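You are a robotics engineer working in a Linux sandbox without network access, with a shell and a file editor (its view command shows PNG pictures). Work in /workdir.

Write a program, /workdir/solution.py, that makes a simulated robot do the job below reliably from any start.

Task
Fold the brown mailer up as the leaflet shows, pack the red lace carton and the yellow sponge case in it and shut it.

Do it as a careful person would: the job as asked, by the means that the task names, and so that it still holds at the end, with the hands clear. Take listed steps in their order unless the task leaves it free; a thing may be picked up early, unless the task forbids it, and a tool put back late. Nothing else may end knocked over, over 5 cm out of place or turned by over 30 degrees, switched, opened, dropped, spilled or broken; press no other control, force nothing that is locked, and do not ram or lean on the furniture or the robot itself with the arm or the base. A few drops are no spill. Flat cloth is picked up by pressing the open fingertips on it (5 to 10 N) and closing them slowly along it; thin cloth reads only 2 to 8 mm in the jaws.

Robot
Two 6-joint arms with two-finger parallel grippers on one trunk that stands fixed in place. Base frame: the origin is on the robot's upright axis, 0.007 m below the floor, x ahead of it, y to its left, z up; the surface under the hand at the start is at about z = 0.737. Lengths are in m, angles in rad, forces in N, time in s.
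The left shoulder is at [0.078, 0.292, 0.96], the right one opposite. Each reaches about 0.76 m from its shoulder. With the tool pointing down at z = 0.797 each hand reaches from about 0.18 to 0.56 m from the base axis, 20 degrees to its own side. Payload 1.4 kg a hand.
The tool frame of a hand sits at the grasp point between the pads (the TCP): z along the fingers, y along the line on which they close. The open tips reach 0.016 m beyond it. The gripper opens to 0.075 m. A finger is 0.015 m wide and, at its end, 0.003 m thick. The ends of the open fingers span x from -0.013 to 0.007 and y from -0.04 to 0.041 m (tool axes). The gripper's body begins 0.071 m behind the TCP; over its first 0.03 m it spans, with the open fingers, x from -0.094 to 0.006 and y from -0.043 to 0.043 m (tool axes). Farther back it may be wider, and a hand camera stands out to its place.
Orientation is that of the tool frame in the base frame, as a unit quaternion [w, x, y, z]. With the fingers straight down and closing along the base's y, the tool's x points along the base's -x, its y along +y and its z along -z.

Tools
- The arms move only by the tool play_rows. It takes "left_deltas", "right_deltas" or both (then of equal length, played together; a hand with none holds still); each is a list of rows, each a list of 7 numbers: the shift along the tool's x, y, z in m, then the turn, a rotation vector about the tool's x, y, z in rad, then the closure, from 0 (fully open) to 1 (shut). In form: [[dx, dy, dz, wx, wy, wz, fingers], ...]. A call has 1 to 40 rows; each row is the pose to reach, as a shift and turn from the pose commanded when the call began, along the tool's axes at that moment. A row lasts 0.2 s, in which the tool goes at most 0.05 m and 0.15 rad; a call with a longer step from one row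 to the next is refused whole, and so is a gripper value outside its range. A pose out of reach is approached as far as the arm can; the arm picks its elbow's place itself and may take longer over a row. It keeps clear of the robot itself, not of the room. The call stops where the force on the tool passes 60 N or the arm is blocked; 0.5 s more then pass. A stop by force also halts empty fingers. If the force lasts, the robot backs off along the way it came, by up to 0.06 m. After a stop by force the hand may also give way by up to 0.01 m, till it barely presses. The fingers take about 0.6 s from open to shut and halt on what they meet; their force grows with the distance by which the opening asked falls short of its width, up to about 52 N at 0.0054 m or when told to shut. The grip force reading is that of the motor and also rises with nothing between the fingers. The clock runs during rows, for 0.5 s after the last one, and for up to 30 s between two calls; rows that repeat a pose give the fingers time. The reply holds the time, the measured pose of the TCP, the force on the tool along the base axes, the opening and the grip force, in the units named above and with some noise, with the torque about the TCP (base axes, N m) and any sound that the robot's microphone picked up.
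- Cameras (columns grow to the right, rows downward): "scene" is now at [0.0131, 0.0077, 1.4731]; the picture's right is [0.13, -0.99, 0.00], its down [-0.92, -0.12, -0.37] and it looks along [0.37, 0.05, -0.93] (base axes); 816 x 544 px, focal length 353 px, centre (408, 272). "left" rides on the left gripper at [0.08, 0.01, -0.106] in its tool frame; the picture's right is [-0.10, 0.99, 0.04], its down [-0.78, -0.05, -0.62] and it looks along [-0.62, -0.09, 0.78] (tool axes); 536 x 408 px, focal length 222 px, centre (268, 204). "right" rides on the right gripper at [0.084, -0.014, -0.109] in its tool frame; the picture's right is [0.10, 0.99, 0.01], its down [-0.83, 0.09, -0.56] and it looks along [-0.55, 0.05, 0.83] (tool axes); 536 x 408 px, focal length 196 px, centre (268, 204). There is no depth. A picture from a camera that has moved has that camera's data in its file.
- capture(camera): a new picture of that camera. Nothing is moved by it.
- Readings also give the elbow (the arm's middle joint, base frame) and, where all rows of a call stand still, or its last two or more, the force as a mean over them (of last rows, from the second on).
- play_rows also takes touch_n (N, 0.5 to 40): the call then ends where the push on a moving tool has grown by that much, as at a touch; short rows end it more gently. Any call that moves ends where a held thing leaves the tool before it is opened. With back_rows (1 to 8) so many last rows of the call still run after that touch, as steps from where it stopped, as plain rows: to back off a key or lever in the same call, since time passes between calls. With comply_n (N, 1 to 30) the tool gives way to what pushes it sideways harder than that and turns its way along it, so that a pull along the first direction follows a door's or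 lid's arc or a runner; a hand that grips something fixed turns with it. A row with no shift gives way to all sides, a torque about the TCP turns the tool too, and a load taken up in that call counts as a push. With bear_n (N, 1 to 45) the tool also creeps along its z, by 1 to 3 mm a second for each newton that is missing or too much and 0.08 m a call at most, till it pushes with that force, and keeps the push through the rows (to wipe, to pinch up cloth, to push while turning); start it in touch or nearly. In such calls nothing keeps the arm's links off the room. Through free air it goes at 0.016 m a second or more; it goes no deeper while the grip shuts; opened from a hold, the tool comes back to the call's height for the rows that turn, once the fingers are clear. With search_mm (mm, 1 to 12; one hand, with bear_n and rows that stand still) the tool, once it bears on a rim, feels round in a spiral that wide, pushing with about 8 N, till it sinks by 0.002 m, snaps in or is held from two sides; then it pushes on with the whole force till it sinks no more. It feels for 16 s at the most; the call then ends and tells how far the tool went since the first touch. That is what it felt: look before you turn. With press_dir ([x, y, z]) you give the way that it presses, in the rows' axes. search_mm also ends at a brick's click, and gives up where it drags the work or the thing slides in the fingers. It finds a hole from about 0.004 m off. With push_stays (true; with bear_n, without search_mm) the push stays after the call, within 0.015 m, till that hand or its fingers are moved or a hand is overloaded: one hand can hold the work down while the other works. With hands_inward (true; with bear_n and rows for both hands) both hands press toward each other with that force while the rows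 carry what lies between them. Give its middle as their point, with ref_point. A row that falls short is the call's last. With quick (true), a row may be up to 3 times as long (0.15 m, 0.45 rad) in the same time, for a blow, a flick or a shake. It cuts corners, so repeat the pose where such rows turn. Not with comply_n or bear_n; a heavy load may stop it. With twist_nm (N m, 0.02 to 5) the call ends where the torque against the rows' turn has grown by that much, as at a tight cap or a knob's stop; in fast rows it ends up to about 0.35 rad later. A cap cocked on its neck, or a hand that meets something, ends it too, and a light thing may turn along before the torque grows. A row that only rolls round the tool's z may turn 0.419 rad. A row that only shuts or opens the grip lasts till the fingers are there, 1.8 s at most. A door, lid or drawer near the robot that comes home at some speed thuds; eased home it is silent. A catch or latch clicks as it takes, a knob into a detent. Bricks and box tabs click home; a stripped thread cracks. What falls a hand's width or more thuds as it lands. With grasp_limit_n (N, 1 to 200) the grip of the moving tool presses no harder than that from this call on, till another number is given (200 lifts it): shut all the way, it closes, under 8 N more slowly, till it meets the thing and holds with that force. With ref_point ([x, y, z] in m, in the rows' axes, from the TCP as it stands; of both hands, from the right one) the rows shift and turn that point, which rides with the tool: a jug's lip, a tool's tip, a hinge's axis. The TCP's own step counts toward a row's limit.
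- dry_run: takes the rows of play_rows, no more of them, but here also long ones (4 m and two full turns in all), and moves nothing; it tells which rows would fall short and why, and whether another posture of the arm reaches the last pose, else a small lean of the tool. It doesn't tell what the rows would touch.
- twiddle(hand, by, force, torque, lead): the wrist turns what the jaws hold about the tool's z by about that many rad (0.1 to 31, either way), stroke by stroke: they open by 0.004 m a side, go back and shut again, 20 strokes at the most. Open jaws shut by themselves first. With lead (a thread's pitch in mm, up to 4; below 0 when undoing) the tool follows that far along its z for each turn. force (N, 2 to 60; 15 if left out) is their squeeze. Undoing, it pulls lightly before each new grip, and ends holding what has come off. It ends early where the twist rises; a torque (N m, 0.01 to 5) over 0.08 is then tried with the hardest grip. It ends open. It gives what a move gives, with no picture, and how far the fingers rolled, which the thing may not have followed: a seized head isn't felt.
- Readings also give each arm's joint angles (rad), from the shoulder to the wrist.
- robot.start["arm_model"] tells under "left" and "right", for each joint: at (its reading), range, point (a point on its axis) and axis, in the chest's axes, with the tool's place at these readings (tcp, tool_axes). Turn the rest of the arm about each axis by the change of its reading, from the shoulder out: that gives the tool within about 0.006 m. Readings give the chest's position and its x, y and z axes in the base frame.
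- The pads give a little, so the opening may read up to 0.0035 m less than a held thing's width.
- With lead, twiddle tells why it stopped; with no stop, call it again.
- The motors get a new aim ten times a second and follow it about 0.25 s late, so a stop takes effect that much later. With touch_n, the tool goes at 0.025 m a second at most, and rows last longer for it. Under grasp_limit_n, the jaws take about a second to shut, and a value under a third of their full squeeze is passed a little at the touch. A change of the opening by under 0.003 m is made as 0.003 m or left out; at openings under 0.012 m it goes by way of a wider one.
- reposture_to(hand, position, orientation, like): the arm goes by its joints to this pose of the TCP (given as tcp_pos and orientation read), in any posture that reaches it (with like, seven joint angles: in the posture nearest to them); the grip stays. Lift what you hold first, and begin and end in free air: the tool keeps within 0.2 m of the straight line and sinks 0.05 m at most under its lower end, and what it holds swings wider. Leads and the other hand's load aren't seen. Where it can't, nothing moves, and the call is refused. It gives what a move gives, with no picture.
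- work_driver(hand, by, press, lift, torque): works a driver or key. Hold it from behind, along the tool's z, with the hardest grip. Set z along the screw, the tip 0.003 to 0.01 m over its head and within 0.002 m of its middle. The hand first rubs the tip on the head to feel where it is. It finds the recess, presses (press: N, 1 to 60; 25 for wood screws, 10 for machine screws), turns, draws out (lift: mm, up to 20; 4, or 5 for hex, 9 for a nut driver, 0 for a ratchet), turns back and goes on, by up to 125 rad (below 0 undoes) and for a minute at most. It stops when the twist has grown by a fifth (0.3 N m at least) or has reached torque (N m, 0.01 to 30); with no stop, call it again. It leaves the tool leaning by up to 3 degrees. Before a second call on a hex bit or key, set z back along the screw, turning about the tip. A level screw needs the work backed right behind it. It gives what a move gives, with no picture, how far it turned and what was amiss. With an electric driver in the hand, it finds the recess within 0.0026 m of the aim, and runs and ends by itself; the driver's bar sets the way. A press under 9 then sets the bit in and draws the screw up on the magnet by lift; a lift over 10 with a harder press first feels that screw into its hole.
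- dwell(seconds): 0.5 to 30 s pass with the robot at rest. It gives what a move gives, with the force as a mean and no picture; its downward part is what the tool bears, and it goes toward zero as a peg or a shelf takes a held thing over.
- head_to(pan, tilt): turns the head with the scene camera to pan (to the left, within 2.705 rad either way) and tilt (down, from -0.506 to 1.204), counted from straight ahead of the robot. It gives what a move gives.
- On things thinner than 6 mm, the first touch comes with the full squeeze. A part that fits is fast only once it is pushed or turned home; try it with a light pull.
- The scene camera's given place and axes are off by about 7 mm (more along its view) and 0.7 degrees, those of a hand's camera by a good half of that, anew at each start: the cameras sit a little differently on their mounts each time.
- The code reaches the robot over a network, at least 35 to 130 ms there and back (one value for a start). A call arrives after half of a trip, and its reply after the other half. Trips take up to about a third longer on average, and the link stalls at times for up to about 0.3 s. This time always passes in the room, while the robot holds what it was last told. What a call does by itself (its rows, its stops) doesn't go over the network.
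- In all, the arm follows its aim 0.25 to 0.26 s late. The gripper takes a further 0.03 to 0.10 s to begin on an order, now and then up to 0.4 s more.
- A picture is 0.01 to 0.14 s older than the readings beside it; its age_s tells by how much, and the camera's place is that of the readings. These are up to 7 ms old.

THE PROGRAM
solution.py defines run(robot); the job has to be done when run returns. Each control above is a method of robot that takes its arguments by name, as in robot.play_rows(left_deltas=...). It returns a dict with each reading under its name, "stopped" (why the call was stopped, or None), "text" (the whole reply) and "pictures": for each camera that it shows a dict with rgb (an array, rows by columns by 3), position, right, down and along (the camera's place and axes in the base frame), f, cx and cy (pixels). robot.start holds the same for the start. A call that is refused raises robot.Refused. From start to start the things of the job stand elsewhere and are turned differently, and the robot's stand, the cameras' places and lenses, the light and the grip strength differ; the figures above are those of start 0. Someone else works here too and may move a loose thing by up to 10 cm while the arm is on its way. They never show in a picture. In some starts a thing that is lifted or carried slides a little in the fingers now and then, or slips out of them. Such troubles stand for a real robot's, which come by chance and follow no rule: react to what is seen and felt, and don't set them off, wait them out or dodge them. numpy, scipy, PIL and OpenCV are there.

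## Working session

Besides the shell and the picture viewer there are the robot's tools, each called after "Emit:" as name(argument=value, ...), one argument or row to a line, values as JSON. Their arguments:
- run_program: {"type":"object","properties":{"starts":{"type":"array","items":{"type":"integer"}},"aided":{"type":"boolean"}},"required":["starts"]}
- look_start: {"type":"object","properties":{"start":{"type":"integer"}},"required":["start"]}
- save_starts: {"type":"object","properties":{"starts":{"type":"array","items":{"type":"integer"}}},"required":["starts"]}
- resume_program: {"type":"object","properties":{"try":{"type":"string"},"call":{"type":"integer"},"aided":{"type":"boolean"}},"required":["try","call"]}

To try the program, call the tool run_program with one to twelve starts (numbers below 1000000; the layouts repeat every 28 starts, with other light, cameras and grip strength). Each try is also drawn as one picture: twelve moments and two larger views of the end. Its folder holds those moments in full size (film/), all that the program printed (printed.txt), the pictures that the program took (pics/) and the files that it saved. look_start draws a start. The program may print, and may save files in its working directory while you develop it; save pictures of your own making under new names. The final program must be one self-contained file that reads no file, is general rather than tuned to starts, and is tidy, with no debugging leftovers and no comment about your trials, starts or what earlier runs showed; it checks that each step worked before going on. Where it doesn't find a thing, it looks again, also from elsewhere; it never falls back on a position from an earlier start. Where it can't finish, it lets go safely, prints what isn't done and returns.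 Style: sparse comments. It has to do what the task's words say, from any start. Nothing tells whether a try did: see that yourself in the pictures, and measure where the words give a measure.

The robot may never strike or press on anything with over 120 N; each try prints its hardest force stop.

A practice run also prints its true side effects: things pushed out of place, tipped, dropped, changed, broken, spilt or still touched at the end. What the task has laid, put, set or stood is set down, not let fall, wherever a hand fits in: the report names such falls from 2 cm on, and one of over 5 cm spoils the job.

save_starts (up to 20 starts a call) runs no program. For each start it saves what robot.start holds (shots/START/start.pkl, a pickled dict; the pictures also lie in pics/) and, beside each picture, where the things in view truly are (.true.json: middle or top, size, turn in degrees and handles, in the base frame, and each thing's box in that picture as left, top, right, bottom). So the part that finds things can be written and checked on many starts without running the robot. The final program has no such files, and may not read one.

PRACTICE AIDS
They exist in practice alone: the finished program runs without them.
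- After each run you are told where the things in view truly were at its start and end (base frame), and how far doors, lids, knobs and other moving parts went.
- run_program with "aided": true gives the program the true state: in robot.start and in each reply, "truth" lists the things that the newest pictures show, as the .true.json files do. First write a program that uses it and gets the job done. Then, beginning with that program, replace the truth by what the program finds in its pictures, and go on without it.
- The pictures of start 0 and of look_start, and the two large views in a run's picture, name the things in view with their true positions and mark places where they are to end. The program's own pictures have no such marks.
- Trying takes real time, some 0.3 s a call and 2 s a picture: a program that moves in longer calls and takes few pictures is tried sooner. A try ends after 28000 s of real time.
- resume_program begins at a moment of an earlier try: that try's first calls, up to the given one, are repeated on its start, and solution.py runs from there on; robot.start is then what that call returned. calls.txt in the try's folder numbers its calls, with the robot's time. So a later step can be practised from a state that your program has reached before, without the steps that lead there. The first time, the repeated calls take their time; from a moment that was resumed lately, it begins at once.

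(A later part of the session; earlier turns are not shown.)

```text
truly, parts that move: brown mailer left front ear turns from 90 (shut) to 0 (open) degrees: -0 at the start, -34.3 to 148.8 on the way, 89.6 at the end; brown mailer left outer wall turns from 90 (shut) to 0 (open) degrees: 0 at the start, -0.2 to 90.4 on the way, 89.6 at the end; brown mailer left wall top turns from 90 (shut) to 0 (open) degrees: 0 at the start, 0 to 99.1 on the way, 90.4 at the end; brown mailer front wall turns from 90 (shut) to 0 (open) degrees: 0 at the start, 0 to 148.4 on the way, 89.2 at the end; brown mailer left inner wall turns from 90 (shut) to 0 (open) degrees: 0 at the start, 0 to 110.8 on the way, 88.9 at the end; brown mailer left back ear turns from 90 (shut) to 0 (open) degrees: 0 at the start, 0 to 147 on the way, 89.6 at the end; brown mailer back wall turns from 90 (shut) to 0 (open) degrees: -0 at the start, -0.1 to 91.2 on the way, 91.2 at the end; brown mailer right inner wall turns from 90 (shut) to 0 (open) degrees: 0 at the start, 0 to 111.2 on the way, 88.3 at the end

start 295: the program ran to its end; ended at 629 s after 296 calls; force stops 0; side effects: none; picture: runs/135_start295/film.png
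truly, at the start (base frame, m): brown mailer middle [0.36, -0.061, 0.74], turned -104.0 degrees; red lace carton middle [0.371, 0.286, 0.747], turned 100.0 degrees; brown mailer inside top [0.364, -0.062, 0.741], turned -104.0 degrees; yellow sponge case middle [0.391, -0.431, 0.747], turned -21.0 degrees; brown mailer left front ear middle [0.297, 0.093, 0.74], turned to -0.0 degrees (shut 90.0, open 0.0); brown mailer left outer wall middle [0.393, 0.075, 0.74], turned to 0.0 degrees (shut 90.0, open 0.0); brown mailer left wall top middle [0.401, 0.109, 0.74], turned to 0.0 degrees (shut 90.0, open 0.0); brown mailer left inner wall middle [0.409, 0.143, 0.74], turned to 0.0 degrees (shut 90.0, open 0.0); brown mailer right inner wall middle [0.311, -0.264, 0.74], turned to 0.0 degrees (shut 90.0, open 0.0); brown mailer right wall top middle [0.319, -0.231, 0.74], turned to 0.0 degrees (shut 90.0, open 0.0); brown mailer right outer wall middle [0.327, -0.197, 0.74], turned to 0.0 degrees (shut 90.0, open 0.0); brown mailer front wall middle [0.265, -0.038, 0.74], turned to 0.0 degrees (shut 90.0, open 0.0); brown mailer right back ear middle [0.422, -0.214, 0.74], turned to 0.0 degrees (shut 90.0, open 0.0); brown mailer left back ear middle [0.486, 0.048, 0.74], turned to 0.0 degrees (shut 90.0, open 0.0); brown mailer right front ear middle [0.234, -0.169, 0.74], turned to -0.0 degrees (shut 90.0, open 0.0); brown mailer back wall middle [0.455, -0.084, 0.74], turned to -0.0 degrees (shut 90.0, open 0.0)
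truly, at the end (base frame, m): red lace carton middle [0.415, 0.012, 0.75], turned -178.0 degrees; brown mailer right wall top middle [0.41, -0.133, 0.803], turned to 93.3 degrees (shut 90.0, open 0.0); brown mailer right outer wall middle [0.41, -0.136, 0.772], turned to 89.6 degrees (shut 90.0, open 0.0); brown mailer right inner wall middle [0.41, -0.129, 0.772], turned to 86.0 degrees (shut 90.0, open 0.0); brown mailer right lid wing middle [0.409, -0.125, 0.777], turned to 89.0 degrees (shut 90.0, open 0.0); brown mailer left wall top middle [0.403, 0.078, 0.803], turned to 93.9 degrees (shut 90.0, open 0.0); lace stud middle [0.619, 0.366, 0.755], turned -85.0 degrees; brown mailer left outer wall middle [0.403, 0.081, 0.772], turned to 89.6 degrees (shut 90.0, open 0.0); lace stud middle [0.623, 0.324, 0.755], turned -85.0 degrees; brown mailer left inner wall middle [0.404, 0.074, 0.772], turned to 85.5 degrees (shut 90.0, open 0.0); brown mailer left lid wing middle [0.403, 0.07, 0.777], turned to 89.0 degrees (shut 90.0, open 0.0); lace stud middle [0.627, 0.282, 0.755], turned -85.0 degrees; orange elastic lace middle [0.65, 0.369, 0.755]; orange elastic lace middle [0.654, 0.327, 0.755]; lace stud middle [0.631, 0.24, 0.755], turned -85.0 degrees; lace holder middle [0.654, 0.327, 0.745], turned -85.0 degrees
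truly, parts that move: brown mailer left front ear turns from 90 (shut) to 0 (open) degrees: -0 at the start, -42.8 to 148.3 on the way, 89.6 at the end; brown mailer left outer wall turns from 90 (shut) to 0 (open) degrees: 0 at the start, -0.2 to 90.4 on the way, 89.6 at the end; brown mailer left wall top turns from 90 (shut) to 0 (open) degrees: 0 at the start, 0 to 99.2 on the way, 93.9 at the end; brown mailer left inner wall turns from 90 (shut) to 0 (open) degrees: 0 at the start, 0 to 111.5 on the way, 85.5 at the end; brown mailer right inner wall turns from 90 (shut) to 0 (open) degrees: 0 at the start, 0 to 111 on the way, 86 at the end; brown mailer right wall top turns from 90 (shut) to 0 (open) degrees: 0 at the start, 0 to 99.3 on the way, 93.3 at the end; brown mailer right outer wall turns from 90 (shut) to 0 (open) degrees: 0 at the start, 0 to 90.4 on the way, 89.6 at the end; brown mailer front wall turns from 90 (shut) to 0 (open) degrees: 0 at the start, 0 to 150.4 on the way, 89.2 at the end

start 296: the program ran to its end; ended at 615 s after 280 calls; force stops 0; side effects: none; picture: runs/135_start296/film.png
truly, at the start (base frame, m): brown mailer middle [0.379, -0.124, 0.729], turned -99.0 degrees; red lace carton middle [0.346, 0.31, 0.736], turned 36.0 degrees; brown mailer inside top [0.383, -0.124, 0.73], turned -99.0 degrees; yellow sponge case middle [0.463, -0.389, 0.736], turned -132.0 degrees; brown mailer left front ear middle [0.304, 0.025, 0.729], turned to -0.0 degrees (shut 90.0, open 0.0); brown mailer right outer wall middle [0.357, -0.262, 0.729], turned to 0.0 degrees (shut 90.0, open 0.0); brown mailer right front ear middle [0.262, -0.242, 0.729], turned to -0.0 degrees (shut 90.0, open 0.0);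 brown mailer right wall top middle [0.352, -0.296, 0.729], turned to 0.0 degrees (shut 90.0, open 0.0); brown mailer right inner wall middle [0.346, -0.33, 0.729], turned to 0.0 degrees (shut 90.0, open 0.0); brown mailer front wall middle [0.282, -0.108, 0.729], turned to 0.0 degrees (shut 90.0, open 0.0); brown mailer left wall top middle [0.406, 0.049, 0.729], turned to 0.0 degrees (shut 90.0, open 0.0); brown mailer left inner wall middle [0.412, 0.083, 0.729], turned to 0.0 degrees (shut 90.0, open 0.0); brown mailer left outer wall middle [0.401, 0.015, 0.729], turned to 0.0 degrees (shut 90.0, open 0.0); brown mailer right back ear middle [0.454, -0.272, 0.729], turned to 0.0 degrees (shut 90.0, open 0.0); brown mailer back wall middle [0.476, -0.139, 0.729], turned to -0.0 degrees (shut 90.0, open 0.0); brown mailer left back ear middle [0.496, -0.005, 0.729], turned to 0.0 degrees (shut 90.0, open 0.0)
truly, at the end (base frame, m): red lace carton middle [0.394, 0.014, 0.739], turned -3.0 degrees; brown mailer right wall top middle [0.381, -0.131, 0.792], turned to 91.5 degrees (shut 90.0, open 0.0); brown mailer right outer wall middle [0.381, -0.134, 0.761], turned to 89.6 degrees (shut 90.0, open 0.0); brown mailer right inner wall middle [0.381, -0.127, 0.761], turned to 87.8 degrees (shut 90.0, open 0.0); brown mailer right lid wing middle [0.381, -0.123, 0.766], turned to 89.1 degrees (shut 90.0, open 0.0); brown mailer left wall top middle [0.391, 0.079, 0.792], turned to 90.3 degrees (shut 90.0, open 0.0); brown mailer left outer wall middle [0.391, 0.083, 0.761], turned to 89.6 degrees (shut 90.0, open 0.0); brown mailer left inner wall middle [0.391, 0.076, 0.761], turned to 89.0 degrees (shut 90.0, open 0.0); lace stud middle [0.653, 0.284, 0.744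], turned -86.0 degrees; brown mailer lid middle [0.386, -0.026, 0.79], turned to 90.8 degrees (shut 90.0, open 0.0); brown mailer front wall middle [0.319, -0.023, 0.76], turned to 89.2 degrees (shut 90.0, open 0.0); lace stud middle [0.656, 0.242, 0.744], turned -86.0 degrees; lace holder middle [0.681, 0.328, 0.734], turned -86.0 degrees; orange elastic lace middle [0.684, 0.286, 0.744]; brown mailer back wall middle [0.452, -0.029, 0.761], turned to 91.2 degrees (shut 90.0, open 0.0)
truly, parts that move: brown mailer left front ear turns from 90 (shut) to 0 (open) degrees: -0 at the start, -48.1 to 147.4 on the way, 90.1 at the end; brown mailer right outer wall turns from 90 (shut) to 0 (open) degrees: 0 at the start, 0 to 90.4 on the way, 89.6 at the end; brown mailer right front ear turns from 90 (shut) to 0 (open) degrees: -0 at the start, -48.1 to 148.7 on the way, 89.6 at the end; brown mailer right wall top turns from 90 (shut) to 0 (open) degrees: 0 at the start, 0 to 99.2 on the way, 91.5 at the end; brown mailer right inner wall turns from 90 (shut) to 0 (open) degrees: 0 at the start, 0 to 110.5 on the way, 87.8 at the end; brown mailer front wall turns from 90 (shut) to 0 (open) degrees: 0 at the start, 0 to 151.8 on the way, 89.2 at the end; brown mailer left wall top turns from 90 (shut) to 0 (open) degrees: 0 at the start, 0 to 98.8 on the way, 90.3 at the end; brown mailer left inner wall turns from 90 (shut) to 0 (open) degrees: 0 at the start, 0 to 110.4 on the way, 89 at the end

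start 297: the program ran to its end; ended at 619 s after 284 calls; force stops 0; side effects: none; picture: runs/135_start297/film.png
truly, at the start (base frame, m): brown mailer middle [0.39, -0.028, 0.736], turned -96.0 degrees; red lace carton middle [0.543, 0.359, 0.743], turned 129.0 degrees; brown mailer inside top [0.394, -0.028, 0.737], turned -96.0 degrees; yellow sponge case middle [0.342, -0.357, 0.743], turned 151.0 degrees; brown mailer right front ear middle [0.28, -0.152, 0.736], turned to -0.0 degrees (shut 90.0, open 0.0); brown mailer right outer wall middle [0.376, -0.167, 0.736], turned to 0.0 degrees (shut 90.0, open 0.0); brown mailer front wall middle [0.292, -0.018, 0.736], turned to 0.0 degrees (shut 90.0, open 0.0); brown mailer right wall top middle [0.372, -0.202, 0.736], turned to 0.0 degrees (shut 90.0, open 0.0); brown mailer right inner wall middle [0.369, -0.236, 0.736], turned to 0.0 degrees (shut 90.0, open 0.0); brown mailer right back ear middle [0.472, -0.171, 0.736], turned to 0.0 degrees (shut 90.0, open 0.0); brown mailer back wall middle [0.487, -0.037, 0.736], turned to -0.0 degrees (shut 90.0, open 0.0); brown mailer left front ear middle [0.307, 0.116, 0.736], turned to -0.0 degrees (shut 90.0, open 0.0); brown mailer left outer wall middle [0.404, 0.112, 0.736], turned to 0.0 degrees (shut 90.0, open 0.0); brown mailer right lid wing middle [0.573, -0.167, 0.736], turned to 0.0 degrees (shut 90.0, open 0.0); brown mailer left wall top middle [0.407, 0.146, 0.736], turned to 0.0 degrees (shut 90.0, open 0.0); brown mailer lid middle [0.583, -0.047, 0.736], turned to 0.0 degrees (shut 90.0, open 0.0)
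truly, at the end (base frame, m): brown mailer left wall top middle [0.407, 0.106, 0.799], turned to 91.4 degrees (shut 90.0, open 0.0); brown mailer right wall top middle [0.421, -0.104, 0.799], turned to 91.2 degrees (shut 90.0, open 0.0); brown mailer left outer wall middle [0.407, 0.109, 0.767], turned to 89.6 degrees (shut 90.0, open 0.0); brown mailer left inner wall middle [0.407, 0.102, 0.767], turned to 87.9 degrees (shut 90.0, open 0.0); brown mailer left lid wing middle [0.407, 0.098, 0.773], turned to 89.1 degrees (shut 90.0, open 0.0); brown mailer right outer wall middle [0.422, -0.107, 0.767], turned to 89.6 degrees (shut 90.0, open 0.0); brown mailer right inner wall middle [0.421, -0.1, 0.767], turned to 88.2 degrees (shut 90.0, open 0.0); brown mailer right lid wing middle [0.42, -0.096, 0.773], turned to 89.1 degrees (shut 90.0, open 0.0); red t-shirt middle [0.668, -0.388, 0.766], its own corners (two of the hem, then the upper outer ends) [[0.589, -0.384, 0.736], [0.661, -0.383, 0.735], [0.706, -0.491, 0.735], [0.622, -0.306, 0.735]], the middle of its top edge [0.748, -0.42, 0.739], 20% lying open; lace stud middle [0.688, 0.323, 0.751], turned -96.0 degrees; brown mailer lid middle [0.414, 0.001, 0.796], turned to 90.8 degrees (shut 90.0, open 0.0); brown mailer front wall middle [0.347, -0.004, 0.767], turned to 89.2 degrees (shut 90.0, open 0.0); lace stud middle [0.684, 0.281, 0.751], turned -96.0 degrees; brown mailer tuck flap middle [0.35, -0.003, 0.766], turned to 88.8 degrees (shut 90.0, open 0.0)
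truly, parts that move: brown mailer right front ear turns from 90 (shut) to 0 (open) degrees: -0 at the start, -36.9 to 147.4 on the way, 90 at the end; brown mailer right outer wall turns from 90 (shut) to 0 (open) degrees: 0 at the start, -0.2 to 90.4 on the way, 89.6 at the end; brown mailer front wall turns from 90 (shut) to 0 (open) degrees: 0 at the start, 0 to 149 on the way, 89.2 at the end; brown mailer right wall top turns from 90 (shut) to 0 (open) degrees: 0 at the start, 0 to 98.9 on the way, 91.2 at the end; brown mailer right inner wall turns from 90 (shut) to 0 (open) degrees: 0 at the start, 0 to 111.4 on the way, 88.2 at the end; brown mailer right back ear turns from 90 (shut) to 0 (open) degrees: 0 at the start, 0 to 146.5 on the way, 89.6 at the end; brown mailer back wall turns from 90 (shut) to 0 (open) degrees: -0 at the start, -0.1 to 91.2 on the way, 91.2 at the end; brown mailer left front ear turns from 90 (shut) to 0 (open) degrees: -0 at the start, -36.9 to 149.4 on the way, 89.6 at the end

start 298: the program ran to its end; ended at 382 s after 174 calls; force stops 1, the hardest at 60 N; side effects: none; picture: runs/135_start298/film.png
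truly, at the start (base frame, m): brown mailer middle [0.41, -0.029, 0.739], turned -85.0 degrees; red lace carton middle [0.387, 0.351, 0.747], turned -153.0 degrees; brown mailer inside top [0.414, -0.029, 0.741], turned -85.0 degrees; yellow sponge case middle [0.389, -0.376, 0.747], turned 29.0 degrees; brown mailer left front ear middle [0.302, 0.097, 0.739], turned to -0.0 degrees (shut 90.0, open 0.0); brown mailer left outer wall middle [0.398, 0.11, 0.739], turned to 0.0 degrees (shut 90.0, open 0.0); brown mailer left wall top middle [0.395, 0.145, 0.739], turned to 0.0 degrees (shut 90.0, open 0.0); brown mailer right front ear middle [0.325, -0.172, 0.739], turned to -0.0 degrees (shut 90.0, open 0.0); brown mailer left inner wall middle [0.393, 0.179, 0.739], turned to 0.0 degrees (shut 90.0, open 0.0); brown mailer front wall middle [0.312, -0.037, 0.739], turned to 0.0 degrees (shut 90.0, open 0.0); brown mailer right outer wall middle [0.421, -0.169, 0.739], turned to 0.0 degrees (shut 90.0, open 0.0); brown mailer right wall top middle [0.424, -0.204, 0.739], turned to 0.0 degrees (shut 90.0, open 0.0); brown mailer left back ear middle [0.495, 0.113, 0.739], turned to 0.0 degrees (shut 90.0, open 0.0); brown mailer right inner wall middle [0.427, -0.238, 0.739], turned to 0.0 degrees (shut 90.0, open 0.0); brown mailer back wall middle [0.508, -0.021, 0.739], turned to -0.0 degrees (shut 90.0, open 0.0); brown mailer right back ear middle [0.517, -0.156, 0.739], turned to 0.0 degrees (shut 90.0, open 0.0)
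truly, at the end (base frame, m): brown mailer middle [0.403, 0.088, 0.806], turned -116.0 degrees; red lace carton middle [0.387, 0.351, 0.747], turned -153.0 degrees; brown mailer inside top [0.404, 0.087, 0.802], turned -116.0 degrees; yellow sponge case middle [0.389, -0.376, 0.747], turned 29.0 degrees; brown mailer right inner wall middle [0.313, -0.101, 0.806], turned to -0.0 degrees (shut 90.0, open 0.0); brown mailer left outer wall middle [0.479, 0.172, 0.807], turned to 89.6 degrees (shut 90.0, open 0.0); brown mailer left inner wall middle [0.477, 0.165, 0.807], turned to 94.7 degrees (shut 90.0, open 0.0); brown mailer left back ear middle [0.479, 0.168, 0.769], turned to 89.6 degrees (shut 90.0, open 0.0); brown mailer left wall top middle [0.506, 0.155, 0.809], turned to 84.6 degrees (shut 90.0, open 0.0); brown mailer right wall top middle [0.327, -0.07, 0.806], turned to 0.0 degrees (shut 90.0, open 0.0); brown mailer front wall middle [0.428, 0.076, 0.874], turned to 88.7 degrees (shut 90.0, open 0.0); brown mailer right outer wall middle [0.342, -0.038, 0.806], turned to 0.8 degrees (shut 90.0, open 0.0); brown mailer right front ear middle [0.382, -0.021, 0.844], turned to 85.6 degrees (shut 90.0, open 0.0); lace stud middle [0.65, 0.415, 0.754], turned -91.0 degrees; lace stud middle [0.649, 0.373, 0.754], turned -91.0 degrees; lace stud middle [0.651, 0.457, 0.754], turned -91.0 degrees
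truly, parts that move: brown mailer left front ear turns from 90 (shut) to 0 (open) degrees: -0 at the start, -27.9 to 147.7 on the way, 89.6 at the end; brown mailer left outer wall turns from 90 (shut) to 0 (open) degrees: 0 at the start, 0 to 90.4 on the way, 89.6 at the end; brown mailer left wall top turns from 90 (shut) to 0 (open) degrees: 0 at the start, 0 to 98.6 on the way, 84.6 at the end; brown mailer right front ear turns from 90 (shut) to 0 (open) degrees: -0 at the start, -27.9 to 149 on the way, 85.6 at the end; brown mailer left inner wall turns from 90 (shut) to 0 (open) degrees: 0 at the start, 0 to 111.1 on the way, 94.7 at the end; brown mailer front wall turns from 90 (shut) to 0 (open) degrees: 0 at the start, 0 to 146.6 on the way, 88.7 at the end; brown mailer right outer wall turns from 90 (shut) to 0 (open) degrees: 0 at the start, 0 to 5.3 on the way, 0.8 at the end; brown mailer right wall top turns from 90 (shut) to 0 (open) degrees: 0 at the start, 0 to 0 on the way, 0 at the end
Could not lock one side wall: the right hand does not hold the back ear.
Not done: lock one side wall; lock the other side wall; pack the carton; pack the case; fold the left wing; fold the right wing; bend the tuck; shut the lid

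start 299: the program ran to its end; ended at 647 s after 283 calls; force stops 0; side effects: none; picture: runs/135_start299/film.png
truly, at the start (base frame, m): brown mailer middle [0.389, 0.043, 0.727], turned -97.0 degrees; red lace carton middle [0.337, 0.441, 0.734], turned -78.0 degrees; brown mailer inside top [0.393, 0.043, 0.728], turned -97.0 degrees; yellow sponge case middle [0.445, -0.331, 0.734], turned -75.0 degrees; brown mailer right wall top middle [0.367, -0.13, 0.727], turned to 0.0 degrees (shut 90.0, open 0.0); brown mailer right inner wall middle [0.363, -0.164, 0.727], turned to 0.0 degrees (shut 90.0, open 0.0); brown mailer right outer wall middle [0.372, -0.095, 0.727], turned to 0.0 degrees (shut 90.0, open 0.0); brown mailer right back ear middle [0.468, -0.102, 0.727], turned to 0.0 degrees (shut 90.0, open 0.0); brown mailer right front ear middle [0.276, -0.078, 0.727], turned to -0.0 degrees (shut 90.0, open 0.0); brown mailer left front ear middle [0.31, 0.189, 0.727], turned to -0.0 degrees (shut 90.0, open 0.0); brown mailer left outer wall middle [0.406, 0.182, 0.727], turned to 0.0 degrees (shut 90.0, open 0.0); brown mailer left wall top middle [0.411, 0.217, 0.727], turned to 0.0 degrees (shut 90.0, open 0.0); brown mailer left inner wall middle [0.415, 0.251, 0.727], turned to 0.0 degrees (shut 90.0, open 0.0); brown mailer front wall middle [0.292, 0.056, 0.727], turned to 0.0 degrees (shut 90.0, open 0.0); brown mailer right lid wing middle [0.568, -0.101, 0.727], turned to 0.0 degrees (shut 90.0, open 0.0); brown mailer back wall middle [0.486, 0.031, 0.727], turned to -0.0 degrees (shut 90.0, open 0.0)
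truly, at the end (base frame, m): brown mailer left wall top middle [0.4, 0.104, 0.79], turned to 91.3 degrees (shut 90.0, open 0.0); brown mailer right wall top middle [0.421, -0.105, 0.79], turned to 90.7 degrees (shut 90.0, open 0.0); brown mailer left outer wall middle [0.399, 0.107, 0.759], turned to 89.6 degrees (shut 90.0, open 0.0); brown mailer left inner wall middle [0.4, 0.1, 0.759], turned to 88.1 degrees (shut 90.0, open 0.0); brown mailer left lid wing middle [0.4, 0.094, 0.764], turned to 93.7 degrees (shut 90.0, open 0.0); brown mailer right outer wall middle [0.422, -0.109, 0.759], turned to 89.6 degrees (shut 90.0, open 0.0); brown mailer right inner wall middle [0.421, -0.102, 0.759], turned to 88.6 degrees (shut 90.0, open 0.0); brown mailer right lid wing middle [0.42, -0.098, 0.764], turned to 89.1 degrees (shut 90.0, open 0.0); brown mailer front wall middle [0.344, -0.008, 0.758], turned to 89.2 degrees (shut 90.0, open 0.0); brown mailer tuck flap middle [0.347, -0.007, 0.757], turned to 88.7 degrees (shut 90.0, open 0.0); lace holder middle [0.681, 0.42, 0.732], turned -84.0 degrees; brown mailer lid middle [0.411, -0.001, 0.788], turned to 90.9 degrees (shut 90.0, open 0.0)
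truly, parts that move: brown mailer right wall top turns from 90 (shut) to 0 (open) degrees: 0 at the start, 0 to 99 on the way, 90.7 at the end; brown mailer right inner wall turns from 90 (shut) to 0 (open) degrees: 0 at the start, 0 to 110.4 on the way, 88.6 at the end; brown mailer right outer wall turns from 90 (shut) to 0 (open) degrees: 0 at the start, 0 to 90.4 on the way, 89.6 at the end; brown mailer right back ear turns from 90 (shut) to 0 (open) degrees: 0 at the start, 0 to 149.5 on the way, 89.6 at the end; brown mailer right front ear turns from 90 (shut) to 0 (open) degrees: -0 at the start, -45.2 to 147.8 on the way, 89.6 at the end; brown mailer left front ear turns from 90 (shut) to 0 (open) degrees: -0 at the start, -45.2 to 148.3 on the way, 89.6 at the end; brown mailer left outer wall turns from 90 (shut) to 0 (open) degrees: 0 at the start, -0.5 to 90.4 on the way, 89.6 at the end; brown mailer left wall top turns from 90 (shut) to 0 (open) degrees: 0 at the start, 0 to 99.1 on the way, 91.3 at the end

start 300: the program ran to its end; ended at 675 s after 294 calls; force stops 0; side effects: none; picture: runs/135_start300/film.png
truly, at the start (base frame, m): brown mailer middle [0.396, -0.014, 0.724], turned -110.0 degrees; red lace carton middle [0.453, 0.365, 0.731], turned -95.0 degrees; brown mailer inside top [0.399, -0.015, 0.725], turned -110.0 degrees; yellow sponge case middle [0.417, -0.395, 0.731], turned 54.0 degrees; brown mailer front wall middle [0.304, 0.02, 0.724], turned to 0.0 degrees (shut 90.0, open 0.0); brown mailer left front ear middle [0.351, 0.146, 0.724], turned to -0.0 degrees (shut 90.0, open 0.0); brown mailer left outer wall middle [0.444, 0.118, 0.724], turned to 0.0 degrees (shut 90.0, open 0.0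); brown mailer left wall top middle [0.456, 0.15, 0.724], turned to 0.0 degrees (shut 90.0, open 0.0); brown mailer right front ear middle [0.259, -0.107, 0.724], turned to -0.0 degrees (shut 90.0, open 0.0); brown mailer left inner wall middle [0.468, 0.183, 0.724], turned to 0.0 degrees (shut 90.0, open 0.0); brown mailer right inner wall middle [0.324, -0.21, 0.724], turned to 0.0 degrees (shut 90.0, open 0.0); brown mailer right outer wall middle [0.348, -0.145, 0.724], turned to 0.0 degrees (shut 90.0, open 0.0); brown mailer left back ear middle [0.533, 0.08, 0.724], turned to 0.0 degrees (shut 90.0, open 0.0); brown mailer back wall middle [0.488, -0.048, 0.724], turned to -0.0 degrees (shut 90.0, open 0.0); brown mailer right wall top middle [0.336, -0.178, 0.724], turned to 0.0 degrees (shut 90.0, open 0.0); brown mailer right back ear middle [0.44, -0.174, 0.724], turned to 0.0 degrees (shut 90.0, open 0.0)
truly, at the end (base frame, m): brown mailer left wall top middle [0.389, 0.11, 0.787], turned to 91.0 degrees (shut 90.0, open 0.0); brown mailer left outer wall middle [0.389, 0.114, 0.755], turned to 89.6 degrees (shut 90.0, open 0.0); brown mailer right wall top middle [0.418, -0.098, 0.787], turned to 90.7 degrees (shut 90.0, open 0.0); brown mailer left inner wall middle [0.39, 0.107, 0.755], turned to 88.3 degrees (shut 90.0, open 0.0); brown mailer left lid wing middle [0.39, 0.1, 0.761], turned to 94.5 degrees (shut 90.0, open 0.0); brown mailer right outer wall middle [0.418, -0.101, 0.755], turned to 89.6 degrees (shut 90.0, open 0.0); brown mailer right inner wall middle [0.417, -0.094, 0.755], turned to 88.6 degrees (shut 90.0, open 0.0); brown mailer right lid wing middle [0.416, -0.09, 0.761], turned to 89.1 degrees (shut 90.0, open 0.0);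 brown mailer lid middle [0.404, 0.006, 0.784], turned to 90.9 degrees (shut 90.0, open 0.0); brown mailer front wall middle [0.337, -0.003, 0.755], turned to 89.2 degrees (shut 90.0, open 0.0)
truly, parts that move: brown mailer front wall turns from 90 (shut) to 0 (open) degrees: 0 at the start, 0 to 151.4 on the way, 89.2 at the end; brown mailer left front ear turns from 90 (shut) to 0 (open) degrees: -0 at the start, -46.6 to 149.3 on the way, 89.6 at the end; brown mailer left outer wall turns from 90 (shut) to 0 (open) degrees: 0 at the start, 0 to 90.3 on the way, 89.6 at the end; brown mailer left wall top turns from 90 (shut) to 0 (open) degrees: 0 at the start, 0 to 99.3 on the way, 91 at the end; brown mailer right front ear turns from 90 (shut) to 0 (open) degrees: -0 at the start, -46.6 to 146.9 on the way, 89.6 at the end; brown mailer left inner wall turns from 90 (shut) to 0 (open) degrees: 0 at the start, 0 to 110.5 on the way, 88.3 at the end; brown mailer right inner wall turns from 90 (shut) to 0 (open) degrees: 0 at the start, 0 to 111.1 on the way, 88.6 at the end; brown mailer right outer wall turns from 90 (shut) to 0 (open) degrees: 0 at the start, -0.7 to 90.4 on the way, 89.6 at the end

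start 301: the program ran to its end; ended at 652 s after 295 calls; force stops 0; side effects: none; picture: runs/135_start301/film.png
truly, at the start (base frame, m): brown mailer middle [0.415, -0.007, 0.727], turned -91.0 degrees; red lace carton middle [0.452, 0.403, 0.734], turned 175.0 degrees; brown mailer inside top [0.419, -0.007, 0.728], turned -91.0 degrees; yellow sponge case middle [0.421, -0.311, 0.734], turned -134.0 degrees; brown mailer left front ear middle [0.321, 0.13, 0.727], turned to -0.0 degrees (shut 90.0, open 0.0); brown mailer left wall top middle [0.419, 0.168, 0.727], turned to 0.0 degrees (shut 90.0, open 0.0); brown mailer left inner wall middle [0.42, 0.202, 0.727], turned to 0.0 degrees (shut 90.0, open 0.0); brown mailer left outer wall middle [0.418, 0.133, 0.727], turned to 0.0 degrees (shut 90.0, open 0.0); brown mailer left back ear middle [0.515, 0.125, 0.727], turned to 0.0 degrees (shut 90.0, open 0.0); brown mailer front wall middle [0.318, -0.005, 0.727], turned to 0.0 degrees (shut 90.0, open 0.0); brown mailer back wall middle [0.513, -0.009, 0.727], turned to -0.0 degrees (shut 90.0, open 0.0); brown mailer left lid wing middle [0.614, 0.109, 0.727], turned to 0.0 degrees (shut 90.0, open 0.0); brown mailer lid middle [0.61, -0.012, 0.727], turned to 0.0 degrees (shut 90.0, open 0.0); brown mailer right inner wall middle [0.411, -0.216, 0.727], turned to 0.0 degrees (shut 90.0, open 0.0); brown mailer right front ear middle [0.316, -0.14, 0.727], turned to -0.0 degrees (shut 90.0, open 0.0); brown mailer right outer wall middle [0.412, -0.147, 0.727], turned to 0.0 degrees (shut 90.0, open 0.0)
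truly, at the end (base frame, m): brown mailer right wall top middle [0.436, -0.108, 0.79], turned to 93.7 degrees (shut 90.0, open 0.0); brown mailer left wall top middle [0.403, 0.1, 0.79], turned to 90.9 degrees (shut 90.0, open 0.0); brown mailer right outer wall middle [0.437, -0.111, 0.759], turned to 89.6 degrees (shut 90.0, open 0.0); brown mailer left outer wall middle [0.403, 0.103, 0.759], turned to 89.6 degrees (shut 90.0, open 0.0); brown mailer right lid wing middle [0.435, -0.1, 0.764], turned to 89.0 degrees (shut 90.0, open 0.0); brown mailer right inner wall middle [0.436, -0.104, 0.758], turned to 85.6 degrees (shut 90.0, open 0.0); brown mailer left inner wall middle [0.404, 0.096, 0.759], turned to 88.4 degrees (shut 90.0, open 0.0); brown mailer left lid wing middle [0.404, 0.089, 0.764], turned to 95.7 degrees (shut 90.0, open 0.0); brown mailer front wall middle [0.354, -0.015, 0.758], turned to 89.2 degrees (shut 90.0, open 0.0); brown mailer tuck flap middle [0.357, -0.014, 0.757], turned to 88.7 degrees (shut 90.0, open 0.0); brown mailer lid middle [0.42, -0.004, 0.788], turned to 90.9 degrees (shut 90.0, open 0.0)
truly, parts that move: brown mailer left front ear turns from 90 (shut) to 0 (open) degrees: -0 at the start, -30.9 to 149.2 on the way, 89.6 at the end; brown mailer left wall top turns from 90 (shut) to 0 (open) degrees: 0 at the start, 0 to 99.4 on the way, 90.9 at the end; brown mailer left inner wall turns from 90 (shut) to 0 (open) degrees: 0 at the start, 0 to 110.9 on the way, 88.4 at the end; brown mailer left outer wall turns from 90 (shut) to 0 (open) degrees: 0 at the start, 0 to 90.4 on the way, 89.6 at the end; brown mailer left back ear turns from 90 (shut) to 0 (open) degrees: 0 at the start, 0 to 145.8 on the way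, 89.6 at the end; brown mailer front wall turns from 90 (shut) to 0 (open) degrees: 0 at the start, 0 to 147.7 on the way, 89.2 at the end; brown mailer back wall turns from 90 (shut) to 0 (open) degrees: -0 at the start, -0.5 to 91.2 on the way, 91.1 at the end; brown mailer left lid wing turns from 90 (shut) to 0 (open) degrees: 0 at the start, 0 to 162.3 on the way, 95.7 at the end

start 302: the program ran to its end; ended at 599 s after 275 calls; force stops 0; side effects: none; picture: runs/135_start302/film.png
truly, at the start (base frame, m): brown mailer middle [0.407, 0.074, 0.733], turned -114.0 degrees; red lace carton middle [0.371, 0.448, 0.74], turned 97.0 degrees; brown mailer inside top [0.411, 0.073, 0.734], turned -114.0 degrees; yellow sponge case middle [0.367, -0.324, 0.74], turned 138.0 degrees; brown mailer left front ear middle [0.374, 0.237, 0.733], turned to -0.0 degrees (shut 90.0, open 0.0); brown mailer front wall middle [0.318, 0.115, 0.733], turned to 0.0 degrees (shut 90.0, open 0.0); brown mailer left outer wall middle [0.465, 0.202, 0.733], turned to 0.0 degrees (shut 90.0, open 0.0); brown mailer left wall top middle [0.479, 0.234, 0.733], turned to 0.0 degrees (shut 90.0, open 0.0); brown mailer left inner wall middle [0.493, 0.265, 0.733], turned to 0.0 degrees (shut 90.0, open 0.0); brown mailer left back ear middle [0.551, 0.157, 0.733], turned to 0.0 degrees (shut 90.0, open 0.0); brown mailer right front ear middle [0.263, -0.009, 0.733], turned to -0.0 degrees (shut 90.0, open 0.0); brown mailer back wall middle [0.497, 0.034, 0.733], turned to -0.0 degrees (shut 90.0, open 0.0); brown mailer right outer wall middle [0.349, -0.053, 0.733], turned to 0.0 degrees (shut 90.0, open 0.0); brown mailer right wall top middle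 [0.335, -0.085, 0.733], turned to 0.0 degrees (shut 90.0, open 0.0); brown mailer right back ear middle [0.44, -0.088, 0.733], turned to 0.0 degrees (shut 90.0, open 0.0); brown mailer left lid wing middle [0.635, 0.104, 0.733], turned to 0.0 degrees (shut 90.0, open 0.0)
truly, at the end (base frame, m): brown mailer left wall top middle [0.385, 0.113, 0.796], turned to 90.3 degrees (shut 90.0, open 0.0); brown mailer left outer wall middle [0.384, 0.117, 0.764], turned to 89.6 degrees (shut 90.0, open 0.0); brown mailer left inner wall middle [0.385, 0.109, 0.765], turned to 89.0 degrees (shut 90.0, open 0.0); brown mailer left lid wing middle [0.385, 0.105, 0.77], turned to 89.1 degrees (shut 90.0, open 0.0); brown mailer right wall top middle [0.405, -0.096, 0.796], turned to 90.4 degrees (shut 90.0, open 0.0); brown mailer right outer wall middle [0.406, -0.099, 0.764], turned to 89.6 degrees (shut 90.0, open 0.0); brown mailer right inner wall middle [0.405, -0.092, 0.765], turned to 89.0 degrees (shut 90.0, open 0.0); brown mailer right lid wing middle [0.405, -0.088, 0.77], turned to 89.3 degrees (shut 90.0, open 0.0); lace stud middle [0.657, 0.387, 0.748], turned -89.0 degrees; lace stud middle [0.656, 0.429, 0.748], turned -89.0 degrees; lace stud middle [0.658, 0.345, 0.748], turned -89.0 degrees; lace stud middle [0.655, 0.471, 0.748], turned -89.0 degrees; lace stud middle [0.654, 0.512, 0.748], turned -89.0 degrees; brown mailer lid middle [0.396, 0.009, 0.793], turned to 91.1 degrees (shut 90.0, open 0.0); brown mailer front wall middle [0.328, 0.002, 0.764], turned to 89.2 degrees (shut 90.0, open 0.0); brown mailer tuck flap middle [0.332, 0.002, 0.763], turned to 88.5 degrees (shut 90.0, open 0.0)
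truly, parts that move: brown mailer left front ear turns from 90 (shut) to 0 (open) degrees: -0 at the start, -45 to 148.7 on the way, 89.6 at the end; brown mailer front wall turns from 90 (shut) to 0 (open) degrees: 0 at the start, 0 to 151 on the way, 89.2 at the end; brown mailer left outer wall turns from 90 (shut) to 0 (open) degrees: 0 at the start, -0.5 to 90.3 on the way, 89.6 at the end; brown mailer left wall top turns from 90 (shut) to 0 (open) degrees: 0 at the start, 0 to 98.8 on the way, 90.3 at the end; brown mailer left inner wall turns from 90 (shut) to 0 (open) degrees: 0 at the start, 0 to 110.1 on the way, 89 at the end; brown mailer left back ear turns from 90 (shut) to 0 (open) degrees: 0 at the start, 0 to 147 on the way, 89.6 at the end; brown mailer right front ear turns from 90 (shut) to 0 (open) degrees: -0 at the start, -45 to 146.1 on the way, 89.6 at the end; brown mailer back wall turns from 90 (shut) to 0 (open) degrees: -0 at the start, -0.1 to 91.2 on the way, 90.9 at the end

start 303: the program ran to its end; ended at 674 s after 300 calls; force stops 0; side effects: none; picture: runs/135_start303/film.png
truly, at the start (base frame, m): brown mailer middle [0.442, -0.106, 0.741], turned -64.0 degrees; red lace carton middle [0.484, 0.329, 0.748], turned 135.0 degrees; brown mailer inside top [0.445, -0.104, 0.742], turned -64.0 degrees; yellow sponge case middle [0.439, -0.432, 0.748], turned -118.0 degrees; brown mailer left inner wall middle [0.35, 0.082, 0.741], turned to 0.0 degrees (shut 90.0, open 0.0); brown mailer left wall top middle [0.365, 0.051, 0.741], turned to 0.0 degrees (shut 90.0, open 0.0); brown mailer left outer wall middle [0.381, 0.02, 0.741], turned to 0.0 degrees (shut 90.0, open 0.0); brown mailer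 left front ear middle [0.296, -0.027, 0.741], turned to -0.0 degrees (shut 90.0, open 0.0); brown mailer left back ear middle [0.47, 0.057, 0.741], turned to 0.0 degrees (shut 90.0, open 0.0); brown mailer front wall middle [0.354, -0.149, 0.741], turned to 0.0 degrees (shut 90.0, open 0.0); brown mailer left lid wing middle [0.565, 0.088, 0.741], turned to 0.0 degrees (shut 90.0, open 0.0); brown mailer back wall middle [0.53, -0.063, 0.741], turned to -0.0 degrees (shut 90.0, open 0.0); brown mailer lid middle [0.617, -0.021, 0.741], turned to 0.0 degrees (shut 90.0, open 0.0); brown mailer right front ear middle [0.414, -0.27, 0.741], turned to -0.0 degrees (shut 90.0, open 0.0); brown mailer right outer wall middle [0.503, -0.232, 0.741], turned to 0.0 degrees (shut 90.0, open 0.0); brown mailer right back ear middle [0.588, -0.185, 0.741], turned to 0.0 degrees (shut 90.0, open 0.0)
truly, at the end (base frame, m): red lace carton middle [0.431, 0.022, 0.751], turned -180.0 degrees; yellow sponge case middle [0.436, -0.058, 0.751], turned -180.0 degrees; brown mailer right wall top middle [0.422, -0.124, 0.804], turned to 91.1 degrees (shut 90.0, open 0.0); brown mailer right front ear middle [0.385, -0.124, 0.771], turned to 89.6 degrees (shut 90.0, open 0.0); brown mailer right outer wall middle [0.422, -0.128, 0.772], turned to 89.6 degrees (shut 90.0, open 0.0); brown mailer right inner wall middle [0.422, -0.12, 0.772], turned to 88.2 degrees (shut 90.0, open 0.0); brown mailer right lid wing middle [0.422, -0.116, 0.778], turned to 89.9 degrees (shut 90.0, open 0.0); brown mailer right back ear middle [0.458, -0.124, 0.77], turned to 89.6 degrees (shut 90.0, open 0.0); brown mailer left wall top middle [0.421, 0.086, 0.804], turned to 90.0 degrees (shut 90.0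, open 0.0); brown mailer left outer wall middle [0.421, 0.09, 0.772], turned to 89.6 degrees (shut 90.0, open 0.0); brown mailer left inner wall middle [0.421, 0.082, 0.773], turned to 89.3 degrees (shut 90.0, open 0.0); brown mailer left lid wing middle [0.42, 0.077, 0.778], turned to 91.2 degrees (shut 90.0, open 0.0); brown mailer front wall middle [0.354, -0.02, 0.772], turned to 89.2 degrees (shut 90.0, open 0.0); brown mailer tuck flap middle [0.357, -0.019, 0.771], turned to 88.8 degrees (shut 90.0, open 0.0); brown mailer lid middle [0.422, -0.019, 0.801], turned to 90.8 degrees (shut 90.0, open 0.0)
truly, parts that move: brown mailer left inner wall turns from 90 (shut) to 0 (open) degrees: 0 at the start, 0 to 110.8 on the way, 89.3 at the end; brown mailer left wall top turns from 90 (shut) to 0 (open) degrees: 0 at the start, 0 to 98.7 on the way, 90 at the end; brown mailer left outer wall turns from 90 (shut) to 0 (open) degrees: 0 at the start, -0.1 to 90.4 on the way, 89.6 at the end; brown mailer left front ear turns from 90 (shut) to 0 (open) degrees: -0 at the start, -33.9 to 146.9 on the way, 89.6 at the end; brown mailer left back ear turns from 90 (shut) to 0 (open) degrees: 0 at the start, 0 to 148.6 on the way, 89.6 at the end; brown mailer front wall turns from 90 (shut) to 0 (open) degrees: 0 at the start, -0.1 to 148.3 on the way, 89.2 at the end; brown mailer left lid wing turns from 90 (shut) to 0 (open) degrees: 0 at the start, 0 to 157 on the way, 91.2 at the end; brown mailer back wall turns from 90 (shut) to 0 (open) degrees: -0 at the start, -0.5 to 91.2 on the way, 91.2 at the end
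```

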